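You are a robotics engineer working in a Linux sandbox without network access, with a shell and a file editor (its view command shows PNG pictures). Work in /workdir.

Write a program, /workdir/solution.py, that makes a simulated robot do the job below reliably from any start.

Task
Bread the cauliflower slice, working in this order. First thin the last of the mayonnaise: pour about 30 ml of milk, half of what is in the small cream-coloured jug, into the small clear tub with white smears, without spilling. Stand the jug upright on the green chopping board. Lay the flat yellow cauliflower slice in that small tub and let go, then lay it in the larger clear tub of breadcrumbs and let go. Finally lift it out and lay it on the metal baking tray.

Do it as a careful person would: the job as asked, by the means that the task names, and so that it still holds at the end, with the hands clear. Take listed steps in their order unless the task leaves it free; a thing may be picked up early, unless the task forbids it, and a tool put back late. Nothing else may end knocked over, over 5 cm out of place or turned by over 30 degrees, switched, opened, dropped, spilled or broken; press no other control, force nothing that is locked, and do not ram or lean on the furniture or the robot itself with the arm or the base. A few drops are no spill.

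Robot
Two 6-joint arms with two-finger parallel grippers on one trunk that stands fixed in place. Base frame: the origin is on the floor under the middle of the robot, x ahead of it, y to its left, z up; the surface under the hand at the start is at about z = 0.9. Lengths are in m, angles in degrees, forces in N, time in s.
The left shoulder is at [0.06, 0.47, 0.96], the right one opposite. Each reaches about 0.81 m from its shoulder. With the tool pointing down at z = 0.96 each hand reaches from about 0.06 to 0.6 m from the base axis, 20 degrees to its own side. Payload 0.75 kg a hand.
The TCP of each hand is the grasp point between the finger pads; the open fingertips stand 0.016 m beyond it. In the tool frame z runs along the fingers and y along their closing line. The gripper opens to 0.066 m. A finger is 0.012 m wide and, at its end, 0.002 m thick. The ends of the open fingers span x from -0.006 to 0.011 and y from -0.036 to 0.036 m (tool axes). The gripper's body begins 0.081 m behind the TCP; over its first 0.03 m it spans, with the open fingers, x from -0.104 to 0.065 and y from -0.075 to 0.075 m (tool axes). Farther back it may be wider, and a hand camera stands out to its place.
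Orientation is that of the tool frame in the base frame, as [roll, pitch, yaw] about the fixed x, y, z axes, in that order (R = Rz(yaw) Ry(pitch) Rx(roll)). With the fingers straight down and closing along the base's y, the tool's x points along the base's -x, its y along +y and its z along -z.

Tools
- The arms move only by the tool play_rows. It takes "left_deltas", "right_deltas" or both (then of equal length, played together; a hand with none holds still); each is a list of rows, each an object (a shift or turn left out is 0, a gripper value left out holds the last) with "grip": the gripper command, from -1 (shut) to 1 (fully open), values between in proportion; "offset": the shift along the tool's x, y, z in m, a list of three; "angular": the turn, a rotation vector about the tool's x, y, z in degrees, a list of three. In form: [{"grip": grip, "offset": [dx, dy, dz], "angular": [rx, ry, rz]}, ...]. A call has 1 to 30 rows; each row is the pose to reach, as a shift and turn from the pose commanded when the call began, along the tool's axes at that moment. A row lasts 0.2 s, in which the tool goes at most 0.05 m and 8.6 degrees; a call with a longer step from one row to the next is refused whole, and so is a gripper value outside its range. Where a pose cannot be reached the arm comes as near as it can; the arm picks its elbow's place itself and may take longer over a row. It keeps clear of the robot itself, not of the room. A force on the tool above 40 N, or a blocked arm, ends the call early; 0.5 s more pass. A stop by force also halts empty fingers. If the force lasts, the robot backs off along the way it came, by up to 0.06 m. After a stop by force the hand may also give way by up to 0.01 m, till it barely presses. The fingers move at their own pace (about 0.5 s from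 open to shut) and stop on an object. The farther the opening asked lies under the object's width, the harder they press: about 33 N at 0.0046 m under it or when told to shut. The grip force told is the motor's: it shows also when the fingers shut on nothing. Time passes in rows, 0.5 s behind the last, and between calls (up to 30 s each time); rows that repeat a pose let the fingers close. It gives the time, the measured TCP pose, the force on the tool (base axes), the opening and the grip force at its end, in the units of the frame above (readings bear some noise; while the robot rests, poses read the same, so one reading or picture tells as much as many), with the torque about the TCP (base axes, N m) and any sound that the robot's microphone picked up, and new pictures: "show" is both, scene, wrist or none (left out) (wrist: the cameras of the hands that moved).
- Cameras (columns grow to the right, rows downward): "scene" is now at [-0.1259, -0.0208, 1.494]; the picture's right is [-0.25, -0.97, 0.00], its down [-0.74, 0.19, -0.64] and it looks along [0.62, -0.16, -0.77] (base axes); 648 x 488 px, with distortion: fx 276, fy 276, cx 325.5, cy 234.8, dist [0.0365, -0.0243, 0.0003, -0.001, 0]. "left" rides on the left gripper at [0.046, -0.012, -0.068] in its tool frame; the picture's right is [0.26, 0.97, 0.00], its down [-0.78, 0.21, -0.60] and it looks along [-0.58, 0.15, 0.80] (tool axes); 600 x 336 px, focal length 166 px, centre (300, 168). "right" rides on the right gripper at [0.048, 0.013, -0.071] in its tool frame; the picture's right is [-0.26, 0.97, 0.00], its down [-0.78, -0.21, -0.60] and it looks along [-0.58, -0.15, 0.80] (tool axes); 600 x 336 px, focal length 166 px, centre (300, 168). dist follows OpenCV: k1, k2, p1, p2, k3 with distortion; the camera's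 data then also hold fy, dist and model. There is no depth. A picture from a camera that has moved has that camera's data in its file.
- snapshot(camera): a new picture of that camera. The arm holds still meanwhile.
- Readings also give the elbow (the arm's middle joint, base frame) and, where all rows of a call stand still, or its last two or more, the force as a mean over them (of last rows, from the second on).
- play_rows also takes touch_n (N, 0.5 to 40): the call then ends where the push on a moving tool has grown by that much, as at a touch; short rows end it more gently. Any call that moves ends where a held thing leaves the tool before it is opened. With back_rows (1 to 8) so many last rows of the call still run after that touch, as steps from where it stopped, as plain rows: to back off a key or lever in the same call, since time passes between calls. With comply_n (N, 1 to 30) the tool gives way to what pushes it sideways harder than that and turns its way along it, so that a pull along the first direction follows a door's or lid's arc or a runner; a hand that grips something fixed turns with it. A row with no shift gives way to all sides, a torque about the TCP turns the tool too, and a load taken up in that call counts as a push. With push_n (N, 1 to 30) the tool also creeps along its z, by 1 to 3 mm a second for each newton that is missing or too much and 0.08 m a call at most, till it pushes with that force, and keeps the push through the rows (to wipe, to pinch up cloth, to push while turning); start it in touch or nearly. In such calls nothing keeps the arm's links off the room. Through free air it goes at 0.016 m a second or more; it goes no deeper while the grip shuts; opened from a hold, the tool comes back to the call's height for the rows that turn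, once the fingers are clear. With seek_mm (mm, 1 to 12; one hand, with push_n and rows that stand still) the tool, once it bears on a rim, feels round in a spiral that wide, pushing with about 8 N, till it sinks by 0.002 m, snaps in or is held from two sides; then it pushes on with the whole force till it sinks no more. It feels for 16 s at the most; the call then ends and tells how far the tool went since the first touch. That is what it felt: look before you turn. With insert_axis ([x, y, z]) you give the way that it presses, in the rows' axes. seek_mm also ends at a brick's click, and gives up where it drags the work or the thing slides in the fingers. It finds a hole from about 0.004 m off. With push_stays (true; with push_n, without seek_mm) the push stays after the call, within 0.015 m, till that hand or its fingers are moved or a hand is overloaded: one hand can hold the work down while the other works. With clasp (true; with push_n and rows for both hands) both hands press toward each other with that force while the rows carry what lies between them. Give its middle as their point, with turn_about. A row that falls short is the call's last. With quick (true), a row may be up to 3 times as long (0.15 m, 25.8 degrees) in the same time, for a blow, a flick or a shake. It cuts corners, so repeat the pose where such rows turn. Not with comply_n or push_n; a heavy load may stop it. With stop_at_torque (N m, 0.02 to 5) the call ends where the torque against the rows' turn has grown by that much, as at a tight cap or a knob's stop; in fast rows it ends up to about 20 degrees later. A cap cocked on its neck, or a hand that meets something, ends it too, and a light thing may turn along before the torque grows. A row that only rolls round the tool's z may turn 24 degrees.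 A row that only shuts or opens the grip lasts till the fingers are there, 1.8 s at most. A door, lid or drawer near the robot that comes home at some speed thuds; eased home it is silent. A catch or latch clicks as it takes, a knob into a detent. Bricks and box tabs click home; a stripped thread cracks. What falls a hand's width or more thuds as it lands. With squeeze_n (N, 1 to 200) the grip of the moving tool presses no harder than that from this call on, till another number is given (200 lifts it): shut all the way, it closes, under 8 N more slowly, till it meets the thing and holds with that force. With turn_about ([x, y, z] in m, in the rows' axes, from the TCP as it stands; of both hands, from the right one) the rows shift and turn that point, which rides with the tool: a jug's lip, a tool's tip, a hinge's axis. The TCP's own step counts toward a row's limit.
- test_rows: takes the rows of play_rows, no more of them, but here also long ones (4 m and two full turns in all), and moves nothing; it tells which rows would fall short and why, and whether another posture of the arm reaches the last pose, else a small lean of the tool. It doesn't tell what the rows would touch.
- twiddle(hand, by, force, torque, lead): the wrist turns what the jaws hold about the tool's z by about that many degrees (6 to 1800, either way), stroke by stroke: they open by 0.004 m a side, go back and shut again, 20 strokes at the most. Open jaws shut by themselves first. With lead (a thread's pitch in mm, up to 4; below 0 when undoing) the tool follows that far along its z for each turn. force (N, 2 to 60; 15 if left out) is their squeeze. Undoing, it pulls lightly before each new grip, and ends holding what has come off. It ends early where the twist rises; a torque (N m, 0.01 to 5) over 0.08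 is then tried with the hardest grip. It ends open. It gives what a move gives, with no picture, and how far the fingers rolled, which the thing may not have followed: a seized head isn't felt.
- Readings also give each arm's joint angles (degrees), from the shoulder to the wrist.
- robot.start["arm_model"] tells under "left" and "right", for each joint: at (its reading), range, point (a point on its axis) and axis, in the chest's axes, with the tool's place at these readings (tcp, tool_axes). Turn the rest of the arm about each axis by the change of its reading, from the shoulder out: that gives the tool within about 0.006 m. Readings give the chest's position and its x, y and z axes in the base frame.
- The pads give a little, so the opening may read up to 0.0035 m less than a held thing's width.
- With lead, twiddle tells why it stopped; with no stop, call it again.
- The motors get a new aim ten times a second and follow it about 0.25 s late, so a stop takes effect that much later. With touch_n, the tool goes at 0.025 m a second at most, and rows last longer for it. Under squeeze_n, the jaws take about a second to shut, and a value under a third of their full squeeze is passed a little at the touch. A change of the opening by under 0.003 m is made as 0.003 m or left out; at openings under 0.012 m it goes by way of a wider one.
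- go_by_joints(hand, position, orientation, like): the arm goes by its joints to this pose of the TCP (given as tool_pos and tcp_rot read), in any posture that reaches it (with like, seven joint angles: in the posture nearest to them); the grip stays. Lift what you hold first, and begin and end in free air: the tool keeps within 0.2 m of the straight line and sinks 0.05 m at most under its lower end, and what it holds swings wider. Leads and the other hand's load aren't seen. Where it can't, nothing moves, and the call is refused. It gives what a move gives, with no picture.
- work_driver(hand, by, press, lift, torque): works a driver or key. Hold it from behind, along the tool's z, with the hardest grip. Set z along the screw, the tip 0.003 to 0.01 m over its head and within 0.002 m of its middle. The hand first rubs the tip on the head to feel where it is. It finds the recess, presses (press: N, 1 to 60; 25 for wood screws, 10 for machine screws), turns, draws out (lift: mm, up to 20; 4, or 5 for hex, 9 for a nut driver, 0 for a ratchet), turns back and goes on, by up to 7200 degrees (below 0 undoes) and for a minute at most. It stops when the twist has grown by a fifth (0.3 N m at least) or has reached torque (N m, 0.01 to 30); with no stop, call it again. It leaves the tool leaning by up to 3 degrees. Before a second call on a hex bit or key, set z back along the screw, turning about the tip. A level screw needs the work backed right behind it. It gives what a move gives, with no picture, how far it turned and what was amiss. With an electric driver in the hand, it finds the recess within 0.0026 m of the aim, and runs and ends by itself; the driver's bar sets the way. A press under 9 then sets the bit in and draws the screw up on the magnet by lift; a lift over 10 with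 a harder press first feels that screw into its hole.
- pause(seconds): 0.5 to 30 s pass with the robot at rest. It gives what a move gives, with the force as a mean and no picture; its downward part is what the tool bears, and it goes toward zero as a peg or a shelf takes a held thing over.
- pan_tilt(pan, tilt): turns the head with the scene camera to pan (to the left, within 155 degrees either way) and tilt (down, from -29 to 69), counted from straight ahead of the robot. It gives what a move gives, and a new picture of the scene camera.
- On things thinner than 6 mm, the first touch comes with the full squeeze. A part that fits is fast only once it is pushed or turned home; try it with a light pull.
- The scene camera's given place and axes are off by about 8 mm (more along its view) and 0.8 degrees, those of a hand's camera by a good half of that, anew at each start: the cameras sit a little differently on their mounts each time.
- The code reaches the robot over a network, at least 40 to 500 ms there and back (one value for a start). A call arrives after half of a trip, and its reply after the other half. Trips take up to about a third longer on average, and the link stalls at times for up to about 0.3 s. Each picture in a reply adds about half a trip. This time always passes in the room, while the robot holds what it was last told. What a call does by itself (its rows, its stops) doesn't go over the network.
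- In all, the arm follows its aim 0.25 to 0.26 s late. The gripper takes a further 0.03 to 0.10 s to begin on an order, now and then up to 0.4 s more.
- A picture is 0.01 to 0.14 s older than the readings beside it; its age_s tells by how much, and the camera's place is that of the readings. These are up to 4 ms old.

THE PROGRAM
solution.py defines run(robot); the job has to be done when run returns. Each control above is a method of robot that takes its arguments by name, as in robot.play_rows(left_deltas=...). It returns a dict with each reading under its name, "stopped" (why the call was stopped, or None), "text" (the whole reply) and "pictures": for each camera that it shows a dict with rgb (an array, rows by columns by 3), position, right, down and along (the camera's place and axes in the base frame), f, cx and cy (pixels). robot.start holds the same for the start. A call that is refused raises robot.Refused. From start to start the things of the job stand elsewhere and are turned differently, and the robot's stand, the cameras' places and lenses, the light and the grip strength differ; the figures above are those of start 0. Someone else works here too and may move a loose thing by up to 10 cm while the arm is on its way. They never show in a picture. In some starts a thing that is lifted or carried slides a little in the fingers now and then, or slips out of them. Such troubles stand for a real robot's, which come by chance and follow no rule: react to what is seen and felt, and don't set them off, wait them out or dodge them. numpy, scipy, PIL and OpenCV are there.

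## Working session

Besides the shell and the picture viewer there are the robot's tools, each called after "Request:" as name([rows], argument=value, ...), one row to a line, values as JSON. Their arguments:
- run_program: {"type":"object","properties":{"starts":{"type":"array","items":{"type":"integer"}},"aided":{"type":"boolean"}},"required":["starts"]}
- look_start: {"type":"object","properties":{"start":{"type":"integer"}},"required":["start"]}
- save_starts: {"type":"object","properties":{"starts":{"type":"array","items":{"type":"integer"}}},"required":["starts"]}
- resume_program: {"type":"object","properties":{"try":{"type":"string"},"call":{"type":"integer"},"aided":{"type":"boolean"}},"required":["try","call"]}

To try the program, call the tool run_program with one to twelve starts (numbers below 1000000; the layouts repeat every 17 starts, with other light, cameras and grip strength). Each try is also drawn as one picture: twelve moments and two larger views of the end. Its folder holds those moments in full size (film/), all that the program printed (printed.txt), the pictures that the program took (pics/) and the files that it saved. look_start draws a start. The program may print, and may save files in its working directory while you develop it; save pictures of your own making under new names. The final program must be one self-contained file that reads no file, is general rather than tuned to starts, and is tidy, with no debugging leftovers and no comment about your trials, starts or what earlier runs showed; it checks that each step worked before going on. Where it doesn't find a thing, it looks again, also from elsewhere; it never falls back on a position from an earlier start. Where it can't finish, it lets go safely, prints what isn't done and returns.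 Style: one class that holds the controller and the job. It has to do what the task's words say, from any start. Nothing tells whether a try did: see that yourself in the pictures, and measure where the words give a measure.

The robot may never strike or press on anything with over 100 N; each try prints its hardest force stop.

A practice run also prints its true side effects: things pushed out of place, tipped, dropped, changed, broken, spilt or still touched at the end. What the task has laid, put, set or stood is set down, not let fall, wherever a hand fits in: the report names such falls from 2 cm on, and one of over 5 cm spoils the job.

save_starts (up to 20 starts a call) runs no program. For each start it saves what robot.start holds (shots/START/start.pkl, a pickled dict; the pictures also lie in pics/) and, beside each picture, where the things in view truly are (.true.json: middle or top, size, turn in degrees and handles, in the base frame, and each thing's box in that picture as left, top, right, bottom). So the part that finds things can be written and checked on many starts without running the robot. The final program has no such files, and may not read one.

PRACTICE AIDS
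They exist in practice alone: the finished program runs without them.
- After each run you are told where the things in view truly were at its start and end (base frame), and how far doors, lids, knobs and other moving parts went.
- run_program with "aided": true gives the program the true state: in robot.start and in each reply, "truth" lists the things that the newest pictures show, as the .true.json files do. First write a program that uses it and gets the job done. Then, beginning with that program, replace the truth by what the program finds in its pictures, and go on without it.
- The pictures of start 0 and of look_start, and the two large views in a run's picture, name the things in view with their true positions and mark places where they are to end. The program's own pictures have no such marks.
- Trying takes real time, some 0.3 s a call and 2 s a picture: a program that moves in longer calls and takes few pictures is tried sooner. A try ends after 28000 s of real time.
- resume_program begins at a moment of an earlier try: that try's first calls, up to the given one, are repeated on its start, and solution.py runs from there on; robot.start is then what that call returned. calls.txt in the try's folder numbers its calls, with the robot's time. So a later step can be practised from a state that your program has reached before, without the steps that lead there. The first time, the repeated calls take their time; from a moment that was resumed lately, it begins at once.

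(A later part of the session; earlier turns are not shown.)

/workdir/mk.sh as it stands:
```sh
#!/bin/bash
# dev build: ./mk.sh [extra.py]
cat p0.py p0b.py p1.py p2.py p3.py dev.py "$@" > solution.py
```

```bash
cd /workdir && for f in runs/050*/log.txt; do echo $f $(grep -E " slid | laying | jug down" $f | cut -d' ' -f2- | cut -c1-34 | tr '\n' ';' | tr -s ' '); done; ./mk.sh
```

```text
runs/050_start89/log.txt slid 0.6;slid 8.2;jug down [-0.6 -1. 0.2] [ 27. ;slid 1.9;slid 5.4;jug down [-2.5 -0.6 -2.2] [ 61. 4;laying 0 [37. 23. 75. 5. 82. -1.];laying 0 [38. 23. 76. 5. 82. -9.];laying 0 [ 11. -9. 119. 5. 71.;laying 0 [ 11. -9. 119. 5. 71.;laying 0 [ 9. 32. 64. 5. 66. 2.];laying 0 [ 8. 32. 64. 7. 66. -4.];
runs/050_start91/log.txt slid 2.0;slid 2.8;jug down [-2.1 -0.4 2. ] [ 14. ;slid 3.7;slid 3.5;jug down [-1.2 0.7 2. ] [ 56. ;laying 0 [ 30. 1. 108. -1. 73.;laying 0 [ 31. 1. 107. -1. 73.;laying 0 [-14. -4. 114. -1. 72.;laying 0 [-14. -5. 114. -1. 72.;laying 0 [ 1. 29. 68. -1. 64. -3.];laying 0 [ 1. 29. 68. -1. 64. -3.];
runs/050_start93/log.txt slid 3.3;slid 4.6;jug down [-0.6 -0.2 1.7] [ 21. ;slid 3.1;slid 3.3;jug down [-1. 0.5 -0.8] [ 60. ;laying 0 [30. 33. 60. -3. 90. -9.];laying 0 [ 31. 33. 60. -3. 90.;laying 0 [ -7. 2. 105. -3. 75.;laying 0 [ -7. 2. 105. -3. 75.;laying 0 [ 7. 47. 36. -3. 79. 5.];laying 0 [ 6. 45. 41. -3. 77. 4.];
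runs/050_start95/log.txt slid 1.4;slid 2.1;jug down [-1.4 -0.7 0.3] [ 23. ;slid 2.2;slid 1.9;jug down [-0.5 -0.4 -2.9] [ 60. ;laying 0 [ 45. 1. 107. -1. 70.;laying 0 [ 45. 1. 107. -1. 70.;laying 0 [ -3. -14. 124. -1. 69.;laying 0 [ -3. -15. 124. -1. 69.;laying 0 [ 7. 29. 69. -1. 60. 3.];laying 0 [ 6. 28. 71. -1. 60. 3.];
```

Request:
run_program(starts=[43,47,48,52,54,60,61,72,75,81,89,93], aided=true)

```text
start 43: the program ran to its end; ended at 350 s after 199 calls; force stops 0; side effects: none; picture: runs/051_start43/film.png
truly, at the start (base frame, m): milk jug middle [0.518, -0.14, 0.95], turned 0.0 degrees; mayonnaise tub middle [0.424, -0.279, 0.92], turned 173.0 degrees; chopping board top [0.488, 0.159, 0.907], turned 2.0 degrees; narrow cauliflower slice middle [0.283, -0.084, 0.908], turned -25.0 degrees; mayo tub top [0.424, -0.279, 0.904], turned 173.0 degrees; crumb tub top [0.332, -0.525, 0.904], turned 173.0 degrees; tray top [0.67, -0.35, 0.904], turned -90.0 degrees; crumb tub middle [0.332, -0.525, 0.926], turned 173.0 degrees; top right drawer unit drawer middle [0.459, -0.5, 0.781], slid to 0.0 (shut 0.0, open 0.475); baking tray middle [0.67, -0.35, 0.909], turned -90.0 degrees; chopping board middle [0.488, 0.159, 0.903], turned 2.0 degrees
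truly, at the end (base frame, m): milk jug middle [0.415, 0.17, 0.957], turned 67.0 degrees; mayonnaise tub middle [0.422, -0.28, 0.92], turned 172.0 degrees; chopping board top [0.488, 0.159, 0.907], turned 2.0 degrees; narrow cauliflower slice middle [0.61, -0.462, 0.912], turned -3.0 degrees; mayo tub top [0.422, -0.28, 0.904], turned 172.0 degrees; crumb tub top [0.332, -0.525, 0.904], turned 173.0 degrees; tray top [0.67, -0.35, 0.904], turned -90.0 degrees; crumb tub middle [0.332, -0.525, 0.926], turned 173.0 degrees; kitchen scale tare button middle [0.534, 0.755, 0.919], slid to -0.0 (shut 0.0, open 0.002); top right drawer unit drawer middle [0.459, -0.5, 0.781], slid to 0.0 (shut 0.0, open 0.475)
truly, parts that move: top right drawer unit drawer slides from 0 (shut) to 475 (open) mm: 0 at the start, 0 to 0 on the way, 0 at the end; kitchen scale tare button slides from 0 (shut) to 2 (open) mm: -0 at the start, -0 to -0 on the way, -0 at the end; second right drawer unit drawer slides from 0 (shut) to 475 (open) mm: 0 at the start, 0 to 0 on the way, 0 at the end; right base cupboard door turns from 0 (shut) to 108 (open) degrees: 0 at the start, 0 to 0 on the way, 0 at the end
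142.7 first drop 75.1 fill 60 last 81.9

start 47: the program ran to its end; ended at 277 s after 190 calls; force stops 1, the hardest at 40 N; side effects: none; picture: runs/051_start47/film.png
truly, at the start (base frame, m): milk jug middle [0.518, -0.04, 0.95], turned 0.0 degrees; mayonnaise tub middle [0.405, -0.182, 0.92], turned -4.0 degrees; chopping board top [0.358, 0.309, 0.907], turned -176.0 degrees; narrow cauliflower slice middle [0.39, -0.009, 0.908], turned -106.0 degrees; mayo tub top [0.405, -0.182, 0.904], turned -4.0 degrees; crumb tub top [0.342, -0.428, 0.904], turned 54.0 degrees; tray top [0.67, -0.25, 0.904], turned -90.0 degrees; chopping board middle [0.358, 0.309, 0.903], turned -176.0 degrees; crumb tub middle [0.342, -0.428, 0.926], turned 54.0 degrees; baking tray middle [0.67, -0.25, 0.909], turned -90.0 degrees
truly, at the end (base frame, m): milk jug middle [0.277, 0.259, 0.957], turned 65.0 degrees; mayonnaise tub middle [0.403, -0.185, 0.92], turned -3.0 degrees; chopping board top [0.358, 0.309, 0.907], turned -176.0 degrees; narrow cauliflower slice middle [0.621, -0.361, 0.912], turned -173.0 degrees; mayo tub top [0.403, -0.185, 0.904], turned -3.0 degrees; crumb tub top [0.343, -0.427, 0.904], turned 54.0 degrees; tray top [0.67, -0.25, 0.904], turned -90.0 degrees; crumb tub middle [0.343, -0.427, 0.926], turned 54.0 degrees; chopping board middle [0.358, 0.309, 0.903], turned -176.0 degrees
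truly, parts that move: kitchen scale tare button slides from 0 (shut) to 2 (open) mm: -0 at the start, -0 to -0 on the way, -0 at the end; top right drawer unit drawer slides from 0 (shut) to 475 (open) mm: 0 at the start, 0 to 0 on the way, 0 at the end; second right drawer unit drawer slides from 0 (shut) to 475 (open) mm: 0 at the start, 0 to 0 on the way, 0 at the end; right base cupboard door turns from 0 (shut) to 108 (open) degrees: 0 at the start, 0 to 0 on the way, 0 at the end
98.3 first drop 74.8 fill 62 last 81.7
174.0 STOP stopped in row 1 (right hand): the force on the tool passed its limit at 40 N (the readings are from after the stop); the commanded pose is now the measured one [-6.3, -8.5, -3.9] 0.066 [ 55.  46.  38.  -2.  91. -17.]

start 48: the program ran to its end; ended at 291 s after 190 calls; force stops 0; side effects: none; picture: runs/051_start48/film.png
truly, at the start (base frame, m): milk jug middle [0.518, -0.04, 0.95], turned 0.0 degrees; mayonnaise tub middle [0.42, -0.17, 0.92], turned -90.0 degrees; chopping board top [0.464, 0.231, 0.907], turned 8.0 degrees; narrow cauliflower slice middle [0.311, -0.012, 0.908], turned -153.0 degrees; mayo tub top [0.42, -0.17, 0.904], turned -90.0 degrees; crumb tub top [0.35, -0.386, 0.904], turned -74.0 degrees; tray top [0.67, -0.25, 0.904], turned -90.0 degrees; crumb tub middle [0.35, -0.386, 0.926], turned -74.0 degrees; chopping board middle [0.464, 0.231, 0.903], turned 8.0 degrees; baking tray middle [0.67, -0.25, 0.909], turned -90.0 degrees; top right drawer unit drawer middle [0.459, -0.4, 0.781], slid to 0.0 (shut 0.0, open 0.475)
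truly, at the end (base frame, m): milk jug middle [0.409, 0.199, 0.957], turned 67.0 degrees; mayonnaise tub middle [0.421, -0.17, 0.92], turned -90.0 degrees; narrow cauliflower slice middle [0.621, -0.359, 0.912], turned -169.0 degrees; mayo tub top [0.421, -0.17, 0.904], turned -90.0 degrees; crumb tub top [0.35, -0.387, 0.904], turned -74.0 degrees; tray top [0.67, -0.25, 0.904], turned -90.0 degrees; crumb tub middle [0.35, -0.387, 0.926], turned -74.0 degrees
truly, parts that move: top right drawer unit drawer slides from 0 (shut) to 475 (open) mm: 0 at the start, 0 to 0 on the way, 0 at the end; kitchen scale tare button slides from 0 (shut) to 2 (open) mm: -0 at the start, -0 to -0 on the way, -0 at the end; second right drawer unit drawer slides from 0 (shut) to 475 (open) mm: 0 at the start, 0 to 0 on the way, 0 at the end; right base cupboard door turns from 0 (shut) to 108 (open) degrees: 0 at the start, 0 to 0 on the way, 0 at the end
114.8 first drop 74.8 fill 62 last 81.7

start 52: the program ran to its end; ended at 303 s after 193 calls; force stops 0; side effects: none; picture: runs/051_start52/film.png
truly, at the start (base frame, m): milk jug middle [0.518, -0.09, 0.95], turned 0.0 degrees; mayonnaise tub middle [0.388, -0.246, 0.92], turned -84.0 degrees; chopping board top [0.404, 0.243, 0.907], turned -79.0 degrees; narrow cauliflower slice middle [0.386, -0.063, 0.908], turned -120.0 degrees; mayo tub top [0.388, -0.246, 0.904], turned -84.0 degrees; crumb tub top [0.362, -0.522, 0.904], turned -123.0 degrees; tray top [0.67, -0.3, 0.904], turned -90.0 degrees; crumb tub middle [0.362, -0.522, 0.926], turned -123.0 degrees; chopping board middle [0.404, 0.243, 0.903], turned -79.0 degrees; baking tray middle [0.67, -0.3, 0.909], turned -90.0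 degrees; top right drawer unit drawer middle [0.459, -0.45, 0.781], slid to 0.0 (shut 0.0, open 0.475)
truly, at the end (base frame, m): milk jug middle [0.402, 0.181, 0.957], turned 55.0 degrees; mayonnaise tub middle [0.388, -0.248, 0.92], turned -84.0 degrees; chopping board top [0.404, 0.243, 0.907], turned -79.0 degrees; narrow cauliflower slice middle [0.613, -0.406, 0.912], turned -175.0 degrees; mayo tub top [0.388, -0.248, 0.904], turned -84.0 degrees; crumb tub top [0.363, -0.522, 0.904], turned -123.0 degrees; tray top [0.67, -0.3, 0.904], turned -90.0 degrees; crumb tub middle [0.363, -0.522, 0.926], turned -123.0 degrees; kitchen scale tare button middle [0.534, 0.805, 0.919], slid to -0.0 (shut 0.0, open 0.002); top right drawer unit drawer middle [0.459, -0.45, 0.781], slid to 0.0 (shut 0.0, open 0.475)
truly, parts that move: top right drawer unit drawer slides from 0 (shut) to 475 (open) mm: 0 at the start, 0 to 0 on the way, 0 at the end; kitchen scale tare button slides from 0 (shut) to 2 (open) mm: -0 at the start, -0 to -0 on the way, -0 at the end; second right drawer unit drawer slides from 0 (shut) to 475 (open) mm: 0 at the start, 0 to 0 on the way, 0 at the end; right base cupboard door turns from 0 (shut) to 108 (open) degrees: 0 at the start, 0 to 0 on the way, 0 at the end
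119.4 first drop 75.5 fill 59 last 82.3

start 54: the program ran to its end; ended at 404 s after 224 calls; force stops 1, the hardest at 40 N; side effects: none; picture: runs/051_start54/film.png
truly, at the start (base frame, m): milk jug middle [0.518, -0.04, 0.95], turned 0.0 degrees; mayonnaise tub middle [0.301, -0.177, 0.92], turned 111.0 degrees; chopping board top [0.348, 0.293, 0.907], turned 178.0 degrees; narrow cauliflower slice middle [0.278, 0.003, 0.908], turned -2.0 degrees; mayo tub top [0.301, -0.177, 0.904], turned 111.0 degrees; crumb tub top [0.354, -0.407, 0.904], turned -88.0 degrees; tray top [0.67, -0.25, 0.904], turned -90.0 degrees; crumb tub middle [0.354, -0.407, 0.926], turned -88.0 degrees; chopping board middle [0.348, 0.293, 0.903], turned 178.0 degrees; top right drawer unit drawer middle [0.459, -0.4, 0.781], slid to 0.0 (shut 0.0, open 0.475)
truly, at the end (base frame, m): milk jug middle [0.253, 0.255, 0.957], turned 96.0 degrees; mayonnaise tub middle [0.299, -0.177, 0.92], turned 110.0 degrees; chopping board top [0.348, 0.293, 0.907], turned 178.0 degrees; narrow cauliflower slice middle [0.621, -0.367, 0.912], turned 11.0 degrees; mayo tub top [0.299, -0.177, 0.904], turned 110.0 degrees; crumb tub top [0.354, -0.407, 0.904], turned -88.0 degrees; tray top [0.67, -0.25, 0.904], turned -90.0 degrees; crumb tub middle [0.354, -0.407, 0.926], turned -88.0 degrees; chopping board middle [0.348, 0.293, 0.903], turned 178.0 degrees; kitchen scale tare button middle [0.534, 0.855, 0.919], slid to -0.0 (shut 0.0, open 0.002)
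truly, parts that move: top right drawer unit drawer slides from 0 (shut) to 475 (open) mm: 0 at the start, 0 to 0 on the way, 0 at the end; kitchen scale tare button slides from 0 (shut) to 2 (open) mm: -0 at the start, -0 to -0 on the way, -0 at the end; second right drawer unit drawer slides from 0 (shut) to 475 (open) mm: 0 at the start, 0 to 0 on the way, 0 at the end; right base cupboard door turns from 0 (shut) to 108 (open) degrees: 0 at the start, 0 to 0 on the way, 0 at the end
92.7 MISHAP the jug doesn't sit well in the fingers
202.3 first drop 74.8 fill 61 last 81.7
257.8 STOP stopped in row 6 (right hand): the force on the tool passed its limit at 40 N (the readings are from after the stop); the commanded pose is now the measured one [-6.1, -14.7, -3.7] 0.0586 [  71.   51.   40. -157.  -35.  154.]

start 60: the program ran to its end; ended at 403 s after 261 calls; force stops 0; side effects: none; picture: runs/051_start60/film.png
truly, at the start (base frame, m): milk jug middle [0.518, -0.14, 0.95], turned 0.0 degrees; mayonnaise tub middle [0.424, -0.279, 0.92], turned 173.0 degrees; chopping board top [0.488, 0.159, 0.907], turned 2.0 degrees; narrow cauliflower slice middle [0.283, -0.084, 0.908], turned -25.0 degrees; mayo tub top [0.424, -0.279, 0.904], turned 173.0 degrees; crumb tub top [0.332, -0.525, 0.904], turned 173.0 degrees; tray top [0.67, -0.35, 0.904], turned -90.0 degrees; crumb tub middle [0.332, -0.525, 0.926], turned 173.0 degrees; baking tray middle [0.67, -0.35, 0.909], turned -90.0 degrees; top right drawer unit drawer middle [0.459, -0.5, 0.781], slid to 0.0 (shut 0.0, open 0.475); kitchen scale tare button middle [0.534, 0.755, 0.919], slid to -0.0 (shut 0.0, open 0.002); chopping board middle [0.488, 0.159, 0.903], turned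 2.0 degrees
truly, at the end (base frame, m): milk jug middle [0.442, 0.149, 0.957], turned 52.0 degrees; mayonnaise tub middle [0.423, -0.279, 0.92], turned 173.0 degrees; chopping board top [0.488, 0.159, 0.907], turned 2.0 degrees; narrow cauliflower slice middle [0.618, -0.456, 0.912], turned -1.0 degrees; mayo tub top [0.423, -0.279, 0.904], turned 173.0 degrees; crumb tub top [0.333, -0.526, 0.904], turned 173.0 degrees; tray top [0.67, -0.35, 0.904], turned -90.0 degrees; crumb tub middle [0.333, -0.526, 0.926], turned 173.0 degrees; kitchen scale tare button middle [0.534, 0.755, 0.919], slid to -0.0 (shut 0.0, open 0.002); top right drawer unit drawer middle [0.459, -0.5, 0.781], slid to 0.0 (shut 0.0, open 0.475)
truly, parts that move: top right drawer unit drawer slides from 0 (shut) to 475 (open) mm: 0 at the start, 0 to 0 on the way, 0 at the end; kitchen scale tare button slides from 0 (shut) to 2 (open) mm: -0 at the start, -0 to -0 on the way, -0 at the end; second right drawer unit drawer slides from 0 (shut) to 475 (open) mm: 0 at the start, 0 to 0 on the way, 0 at the end; right base cupboard door turns from 0 (shut) to 108 (open) degrees: 0 at the start, 0 to 0 on the way, 0 at the end
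135.0 first drop 77.5 fill 49 last 84.6
228.3 STOP stopped in row 9 (right hand): the held thing left the tool; the commanded pose is now the measured one [-2.7, -0.6, -1.4] 0.0333 [43.  7. 92. -2. 82. 33.]
228.3 MISHAP the slice is not in the fingers
251.0 STOP stopped in row 6 (right hand): the held thing left the tool; the commanded pose is now the measured one [0.0, 1.3, 1.0] 0.0419 [49.  3. 98. -2. 81. 80.]
251.0 MISHAP the slice is not in the fingers

start 61: the program ran to its end; ended at 316 s after 226 calls; force stops 0; side effects: none; picture: runs/051_start61/film.png
truly, at the start (base frame, m): milk jug middle [0.518, -0.09, 0.95], turned 0.0 degrees; mayonnaise tub middle [0.313, -0.229, 0.92], turned 95.0 degrees; chopping board top [0.466, 0.17, 0.907], turned 6.0 degrees; narrow cauliflower slice middle [0.344, -0.036, 0.908], turned 127.0 degrees; mayo tub top [0.313, -0.229, 0.904], turned 95.0 degrees; crumb tub top [0.329, -0.487, 0.904], turned 114.0 degrees; tray top [0.67, -0.3, 0.904], turned -90.0 degrees; crumb tub middle [0.329, -0.487, 0.926], turned 114.0 degrees; top right drawer unit drawer middle [0.459, -0.45, 0.781], slid to 0.0 (shut 0.0, open 0.475); baking tray middle [0.67, -0.3, 0.909], turned -90.0 degrees; chopping board middle [0.466, 0.17, 0.903], turned 6.0 degrees
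truly, at the end (base frame, m): milk jug middle [0.396, 0.188, 0.957], turned 58.0 degrees; mayonnaise tub middle [0.313, -0.232, 0.92], turned 94.0 degrees; narrow cauliflower slice middle [0.615, -0.417, 0.912], turned 5.0 degrees; mayo tub top [0.313, -0.232, 0.904], turned 94.0 degrees; crumb tub top [0.331, -0.483, 0.904], turned 114.0 degrees; tray top [0.67, -0.3, 0.904], turned -90.0 degrees; crumb tub middle [0.331, -0.483, 0.926], turned 114.0 degrees; kitchen scale tare button middle [0.534, 0.805, 0.919], slid to -0.0 (shut 0.0, open 0.002); top right drawer unit drawer middle [0.459, -0.45, 0.781], slid to 0.0 (shut 0.0, open 0.475)
truly, parts that move: top right drawer unit drawer slides from 0 (shut) to 475 (open) mm: 0 at the start, 0 to 0 on the way, 0 at the end; kitchen scale tare button slides from 0 (shut) to 2 (open) mm: -0 at the start, -0 to -0 on the way, -0 at the end; second right drawer unit drawer slides from 0 (shut) to 475 (open) mm: 0 at the start, 0 to 0 on the way, 0 at the end; right base cupboard door turns from 0 (shut) to 108 (open) degrees: 0 at the start, 0 to 0 on the way, 0 at the end
130.5 first drop 76.3 fill 55 last 83.2
200.8 MISHAP the slice is not where it was

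start 72: the program ran to its end; ended at 310 s after 198 calls; force stops 0; side effects: none; picture: runs/051_start72/film.png
truly, at the start (base frame, m): milk jug middle [0.518, -0.04, 0.95], turned 0.0 degrees; mayonnaise tub middle [0.42, -0.17, 0.92], turned -90.0 degrees; chopping board top [0.401, 0.266, 0.907], turned 33.0 degrees; narrow cauliflower slice middle [0.356, 0.004, 0.908], turned 146.0 degrees; mayo tub top [0.42, -0.17, 0.904], turned -90.0 degrees; crumb tub top [0.343, -0.407, 0.904], turned 80.0 degrees; tray top [0.67, -0.25, 0.904], turned -90.0 degrees; crumb tub middle [0.343, -0.407, 0.926], turned 80.0 degrees; chopping board middle [0.401, 0.266, 0.903], turned 33.0 degrees; top right drawer unit drawer middle [0.459, -0.4, 0.781], slid to 0.0 (shut 0.0, open 0.475); baking tray middle [0.67, -0.25, 0.909], turned -90.0 degrees
truly, at the end (base frame, m): milk jug middle [0.358, 0.227, 0.957], turned 60.0 degrees; mayonnaise tub middle [0.417, -0.171, 0.92], turned -90.0 degrees; chopping board top [0.401, 0.266, 0.907], turned 33.0 degrees; narrow cauliflower slice middle [0.619, -0.361, 0.912], turned 7.0 degrees; mayo tub top [0.417, -0.171, 0.904], turned -90.0 degrees; crumb tub top [0.344, -0.407, 0.904], turned 80.0 degrees; tray top [0.67, -0.25, 0.904], turned -90.0 degrees; crumb tub middle [0.344, -0.407, 0.926], turned 80.0 degrees; chopping board middle [0.401, 0.266, 0.903], turned 33.0 degrees
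truly, parts that move: top right drawer unit drawer slides from 0 (shut) to 475 (open) mm: 0 at the start, 0 to 0 on the way, 0 at the end; second right drawer unit drawer slides from 0 (shut) to 475 (open) mm: 0 at the start, 0 to 0 on the way, 0 at the end; right base cupboard door turns from 0 (shut) to 108 (open) degrees: 0 at the start, 0 to 0 on the way, 0 at the end
106.2 first drop 75.5 fill 58 last 82.4
264.4 STOP stopped in row 6 (right hand): the held thing left the tool; the commanded pose is now the measured one [2.1, -2.1, 1.2] 0.0389 [  6. -13. 117.  13.  58. -19.]
264.4 MISHAP the slice is not in the fingers

start 75: the program ran to its end; ended at 332 s after 194 calls; force stops 0; side effects: none; picture: runs/051_start75/film.png
truly, at the start (base frame, m): milk jug middle [0.568, -0.14, 0.95], turned 0.0 degrees; mayonnaise tub middle [0.376, -0.294, 0.92], turned 179.0 degrees; chopping board top [0.441, 0.23, 0.907], turned 162.0 degrees; narrow cauliflower slice middle [0.36, -0.097, 0.908], turned 66.0 degrees; mayo tub top [0.376, -0.294, 0.904], turned 179.0 degrees; crumb tub top [0.381, -0.521, 0.904], turned 9.0 degrees; tray top [0.72, -0.35, 0.904], turned -90.0 degrees; crumb tub middle [0.381, -0.521, 0.926], turned 9.0 degrees; chopping board middle [0.441, 0.23, 0.903], turned 162.0 degrees
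truly, at the end (base frame, m): milk jug middle [0.337, 0.216, 0.957], turned 71.0 degrees; mayonnaise tub middle [0.376, -0.295, 0.92], turned 179.0 degrees; narrow cauliflower slice middle [0.668, -0.464, 0.912], turned -2.0 degrees; mayo tub top [0.376, -0.295, 0.904], turned 179.0 degrees; crumb tub top [0.38, -0.523, 0.904], turned 9.0 degrees; tray top [0.72, -0.35, 0.904], turned -90.0 degrees; crumb tub middle [0.38, -0.523, 0.926], turned 9.0 degrees; kitchen scale tare button middle [0.584, 0.755, 0.919], slid to -0.0 (shut 0.0, open 0.002)
truly, parts that move: kitchen scale tare button slides from 0 (shut) to 2 (open) mm: -0 at the start, -0 to -0 on the way, -0 at the end; top right drawer unit drawer slides from 0 (shut) to 475 (open) mm: 0 at the start, 0 to 0 on the way, 0 at the end; second right drawer unit drawer slides from 0 (shut) to 475 (open) mm: 0 at the start, 0 to 0 on the way, 0 at the end; right base cupboard door turns from 0 (shut) to 108 (open) degrees: 0 at the start, 0 to 0 on the way, 0 at the end; third right drawer unit drawer slides from 0 (shut) to 475 (open) mm: 0 at the start, 0 to 0 on the way, 0 at the end
134.6 first drop 73.8 fill 67 last 80.5

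start 81: the program ran to its end; ended at 337 s after 193 calls; force stops 1, the hardest at 40 N; side effects: none; picture: runs/051_start81/film.png
truly, at the start (base frame, m): milk jug middle [0.518, -0.04, 0.95], turned 0.0 degrees; mayonnaise tub middle [0.405, -0.182, 0.92], turned -4.0 degrees; chopping board top [0.358, 0.309, 0.907], turned -176.0 degrees; narrow cauliflower slice middle [0.39, -0.009, 0.908], turned -106.0 degrees; mayo tub top [0.405, -0.182, 0.904], turned -4.0 degrees; crumb tub top [0.342, -0.428, 0.904], turned 54.0 degrees; tray top [0.67, -0.25, 0.904], turned -90.0 degrees; chopping board middle [0.358, 0.309, 0.903], turned -176.0 degrees; crumb tub middle [0.342, -0.428, 0.926], turned 54.0 degrees; top right drawer unit drawer middle [0.459, -0.4, 0.781], slid to 0.0 (shut 0.0, open 0.475)
truly, at the end (base frame, m): milk jug middle [0.272, 0.255, 0.957], turned 66.0 degrees; mayonnaise tub middle [0.404, -0.183, 0.92], turned -4.0 degrees; chopping board top [0.358, 0.309, 0.907], turned -176.0 degrees; narrow cauliflower slice middle [0.624, -0.362, 0.912], turned -171.0 degrees; mayo tub top [0.404, -0.183, 0.904], turned -4.0 degrees; crumb tub top [0.343, -0.427, 0.904], turned 54.0 degrees; tray top [0.67, -0.25, 0.904], turned -90.0 degrees; crumb tub middle [0.343, -0.427, 0.926], turned 54.0 degrees; chopping board middle [0.358, 0.309, 0.903], turned -176.0 degrees
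truly, parts that move: top right drawer unit drawer slides from 0 (shut) to 475 (open) mm: 0 at the start, 0 to 0 on the way, 0 at the end; kitchen scale tare button slides from 0 (shut) to 2 (open) mm: -0 at the start, -0 to -0 on the way, -0 at the end; second right drawer unit drawer slides from 0 (shut) to 475 (open) mm: 0 at the start, 0 to 0 on the way, 0 at the end; right base cupboard door turns from 0 (shut) to 108 (open) degrees: 0 at the start, 0 to 0 on the way, 0 at the end
134.6 first drop 75.4 fill 59 last 82.3
218.5 STOP stopped in row 1 (right hand): the force on the tool passed its limit at 40 N (the readings are from after the stop); the commanded pose is now the measured one [-16.0, -23.1, -8.1] 0.0656 [ 55.  46.  40.  -2.  91. -17.]

start 89: the program ran to its end; ended at 383 s after 260 calls; force stops 0; side effects: none; picture: runs/051_start89/film.png
truly, at the start (base frame, m): milk jug middle [0.518, -0.04, 0.95], turned 0.0 degrees; mayonnaise tub middle [0.42, -0.17, 0.92], turned -90.0 degrees; chopping board top [0.401, 0.266, 0.907], turned 33.0 degrees; narrow cauliflower slice middle [0.356, 0.004, 0.908], turned 146.0 degrees; mayo tub top [0.42, -0.17, 0.904], turned -90.0 degrees; crumb tub top [0.343, -0.407, 0.904], turned 80.0 degrees; tray top [0.67, -0.25, 0.904], turned -90.0 degrees; crumb tub middle [0.343, -0.407, 0.926], turned 80.0 degrees; chopping board middle [0.401, 0.266, 0.903], turned 33.0 degrees; top right drawer unit drawer middle [0.459, -0.4, 0.781], slid to 0.0 (shut 0.0, open 0.475)
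truly, at the end (base frame, m): milk jug middle [0.373, 0.209, 0.957], turned 58.0 degrees; mayonnaise tub middle [0.425, -0.17, 0.92], turned -91.0 degrees; chopping board top [0.401, 0.266, 0.907], turned 33.0 degrees; narrow cauliflower slice middle [0.621, -0.357, 0.912], turned -169.0 degrees; mayo tub top [0.425, -0.17, 0.904], turned -91.0 degrees; crumb tub top [0.343, -0.406, 0.904], turned 80.0 degrees; tray top [0.67, -0.25, 0.904], turned -90.0 degrees; crumb tub middle [0.343, -0.406, 0.926], turned 80.0 degrees; kitchen scale tare button middle [0.534, 0.855, 0.919], slid to -0.0 (shut 0.0, open 0.002); chopping board middle [0.401, 0.266, 0.903], turned 33.0 degrees
truly, parts that move: top right drawer unit drawer slides from 0 (shut) to 475 (open) mm: 0 at the start, 0 to 0 on the way, 0 at the end; kitchen scale tare button slides from 0 (shut) to 2 (open) mm: -0 at the start, -0 to -0 on the way, -0 at the end; second right drawer unit drawer slides from 0 (shut) to 475 (open) mm: 0 at the start, 0 to 0 on the way, 0 at the end; right base cupboard door turns from 0 (shut) to 108 (open) degrees: 0 at the start, 0 to 0 on the way, 0 at the end
106.6 first drop 74.8 fill 61 last 81.7
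196.3 MISHAP a finger came down on the slice
221.4 MISHAP a finger came down on the slice
272.7 STOP stopped in row 6 (right hand): the held thing left the tool; the commanded pose is now the measured one [5.7, 4.4, 2.7] 0.0376 [38. 24. 78.  5. 79. -7.]
272.7 MISHAP the slice is not in the fingers
285.4 MISHAP a finger came down on the slice
305.9 STOP stopped in row 6 (right hand): the held thing left the tool; the commanded pose is now the measured one [-0.1, -0.1, 0.4] 0.0404 [38. 16. 79.  5. 85. -3.]
305.9 MISHAP the slice is not in the fingers

start 93: the program ran to its end; ended at 333 s after 184 calls; force stops 0; side effects: none; picture: runs/051_start93/film.png
truly, at the start (base frame, m): milk jug middle [0.568, -0.09, 0.95], turned 0.0 degrees; mayonnaise tub middle [0.496, -0.221, 0.92], turned -180.0 degrees; chopping board top [0.438, 0.248, 0.907], turned -155.0 degrees; narrow cauliflower slice middle [0.33, -0.052, 0.908], turned -93.0 degrees; mayo tub top [0.496, -0.221, 0.904], turned -180.0 degrees; crumb tub top [0.402, -0.524, 0.904], turned -94.0 degrees; tray top [0.72, -0.3, 0.904], turned -90.0 degrees; chopping board middle [0.438, 0.248, 0.903], turned -155.0 degrees; crumb tub middle [0.402, -0.524, 0.926], turned -94.0 degrees
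truly, at the end (base frame, m): milk jug middle [0.392, 0.192, 0.957], turned 65.0 degrees; mayonnaise tub middle [0.496, -0.221, 0.92], turned -180.0 degrees; chopping board top [0.438, 0.248, 0.907], turned -155.0 degrees; narrow cauliflower slice middle [0.681, -0.413, 0.912], turned -178.0 degrees; mayo tub top [0.496, -0.221, 0.904], turned -180.0 degrees; crumb tub top [0.403, -0.525, 0.904], turned -94.0 degrees; tray top [0.72, -0.3, 0.904], turned -90.0 degrees; crumb tub middle [0.403, -0.525, 0.926], turned -94.0 degrees; kitchen scale tare button middle [0.584, 0.805, 0.919], slid to -0.0 (shut 0.0, open 0.002)
truly, parts that move: kitchen scale tare button slides from 0 (shut) to 2 (open) mm: -0 at the start, -0 to -0 on the way, -0 at the end; top right drawer unit drawer slides from 0 (shut) to 475 (open) mm: 0 at the start, 0 to 0 on the way, 0 at the end; second right drawer unit drawer slides from 0 (shut) to 475 (open) mm: 0 at the start, 0 to 0 on the way, 0 at the end; right base cupboard door turns from 0 (shut) to 108 (open) degrees: 0 at the start, 0 to 0 on the way, 0 at the end; third right drawer unit drawer slides from 0 (shut) to 475 (open) mm: 0 at the start, 0 to 0 on the way, 0 at the end
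135.2 first drop 76.3 fill 54 last 83.3
```

```bash
cd /workdir && ls && wc -l p0.py p0b.py p1.py p2.py p3.py && cat fin.py && cat mk.sh
```

```text
ba.py
cal5.pkl
cams3.pkl
crop.py
dev.py
devbase.py
e1.py
e2.py
e3.py
ed.py
fin.py
final_a.py
final_try.py
finfit.py
jugfit.py
k1.py
k10.py
k11.py
k12.py
k13.py
k14.py
k2.py
k3.py
k4.py
k5.py
k6.py
k7.py
k8.py
k9.py
kin.py
lay.py
ld.py
log.txt
mk.sh
mont.py
offs.py
p0.py
p0_a.py
p0_v2.py
p0_v3.py
p0_v4.py
p0_v5.py
p0_v6.py
p0b.py
p0b_a.py
p0b_v1.py
p0b_v2.py
p0b_v3.py
p0b_v4.py
p0b_v5.py
p0b_v6.py
p1.py
p1_a.py
p1_old.py
p1_v1.py
p1_v2.py
p1_v3.py
p1_v4.py
p1_v5.py
p1_v6.py
p2.py
p2_a.py
p2_old.py
p2_v1.py
p2_v2.py
p2_v3.py
p2_v4.py
p2_v5.py
p2_v6.py
p3.py
p3_a.py
p3_v1.py
p3_v2.py
p3_v3.py
p3_v4.py
p3_v5.py
p3_v6.py
pics
reg.py
reg3.pkl
reg3.py
rp.py
runs
shapes.py
shots
solution.py
start0
t1.py
t10.py
t11.py
t12.py
t13.py
t14.py
t15.py
t16.py
t17.py
t18.py
t19.py
t2.py
t20.py
t21.py
t22.py
t23.py
t24.py
t25.py
t26.py
t27.py
t28.py
t29.py
t3.py
t30.py
t31.py
t32.py
t33.py
t34.py
t35.py
t36.py
t37.py
t4.py
t5.py
t6.py
t7.py
t8.py
t9.py
tidy1.py
tidy2.py
tr.py
v
vis.py
x0.py
x1.py
x10.py
x11.py
x12.py
x13.py
x14.py
x15.py
x16.py
x17.py
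x18.py
x2.py
x3.py
x4.py
x5.py
x6.py
x7.py
x8.py
x9.py
  375 p0.py
  167 p0b.py
  352 p1.py
  271 p2.py
  246 p3.py
 1411 total
"""build the final solution.py: no dev part, no notes"""
import re, ast, sys
s=''.join(open(f'{n}.py').read() for n in ('p0','p0b','p1','p2','p3'))
s='\n'.join(l for l in s.split('\n') if not l.strip().startswith('self.note('))
s=re.sub(r'\n{4,}','\n\n\n',s).rstrip('\n')+'\n'
assert 'note' not in s.replace('unless noted','').replace('Note that',''), 'note left'
tree=ast.parse(s)
names={n.id for n in ast.walk(tree) if isinstance(n,ast.Name) and isinstance(n.ctx,ast.Load)}|{n.attr for n in ast.walk(tree) if isinstance(n,ast.Attribute) and isinstance(n.ctx,ast.Load)}
for n in ast.walk(tree):
    if isinstance(n,(ast.Import,ast.ImportFrom)):
        for a in n.names:
            if (a.asname or a.name) not in names: print('unused import',a.name)
    if isinstance(n,ast.FunctionDef):
        if n.name not in names and n.name not in('run','__init__'): print('unused def',n.name)
        loc={m.id for m in ast.walk(n) if isinstance(m,ast.Name) and isinstance(m.ctx,ast.Load)}
        for m in ast.walk(n):
            if isinstance(m,ast.Name) and isinstance(m.ctx,ast.Store) and m.id not in loc and m.id!='_': print('unused local',n.name,m.id)
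        for a in n.args.args:
            if a.arg not in loc: print('unused arg',n.name,a.arg)
for n in tree.body:
    if isinstance(n,ast.Assign):
        for t in n.targets:
            if t.id not in names: print('unused const',t.id)
for i,l in enumerate(s.split('\n'),1):
    if len(l)>110: print('long',i,len(l))
open(sys.argv[1] if len(sys.argv)>1 else 'solution.py','w').write(s); print(len(s.split('\n')),'lines')
#!/bin/bash
# dev build: ./mk.sh [extra.py]
cat p0.py p0b.py p1.py p2.py p3.py dev.py "$@" > solution.py
```

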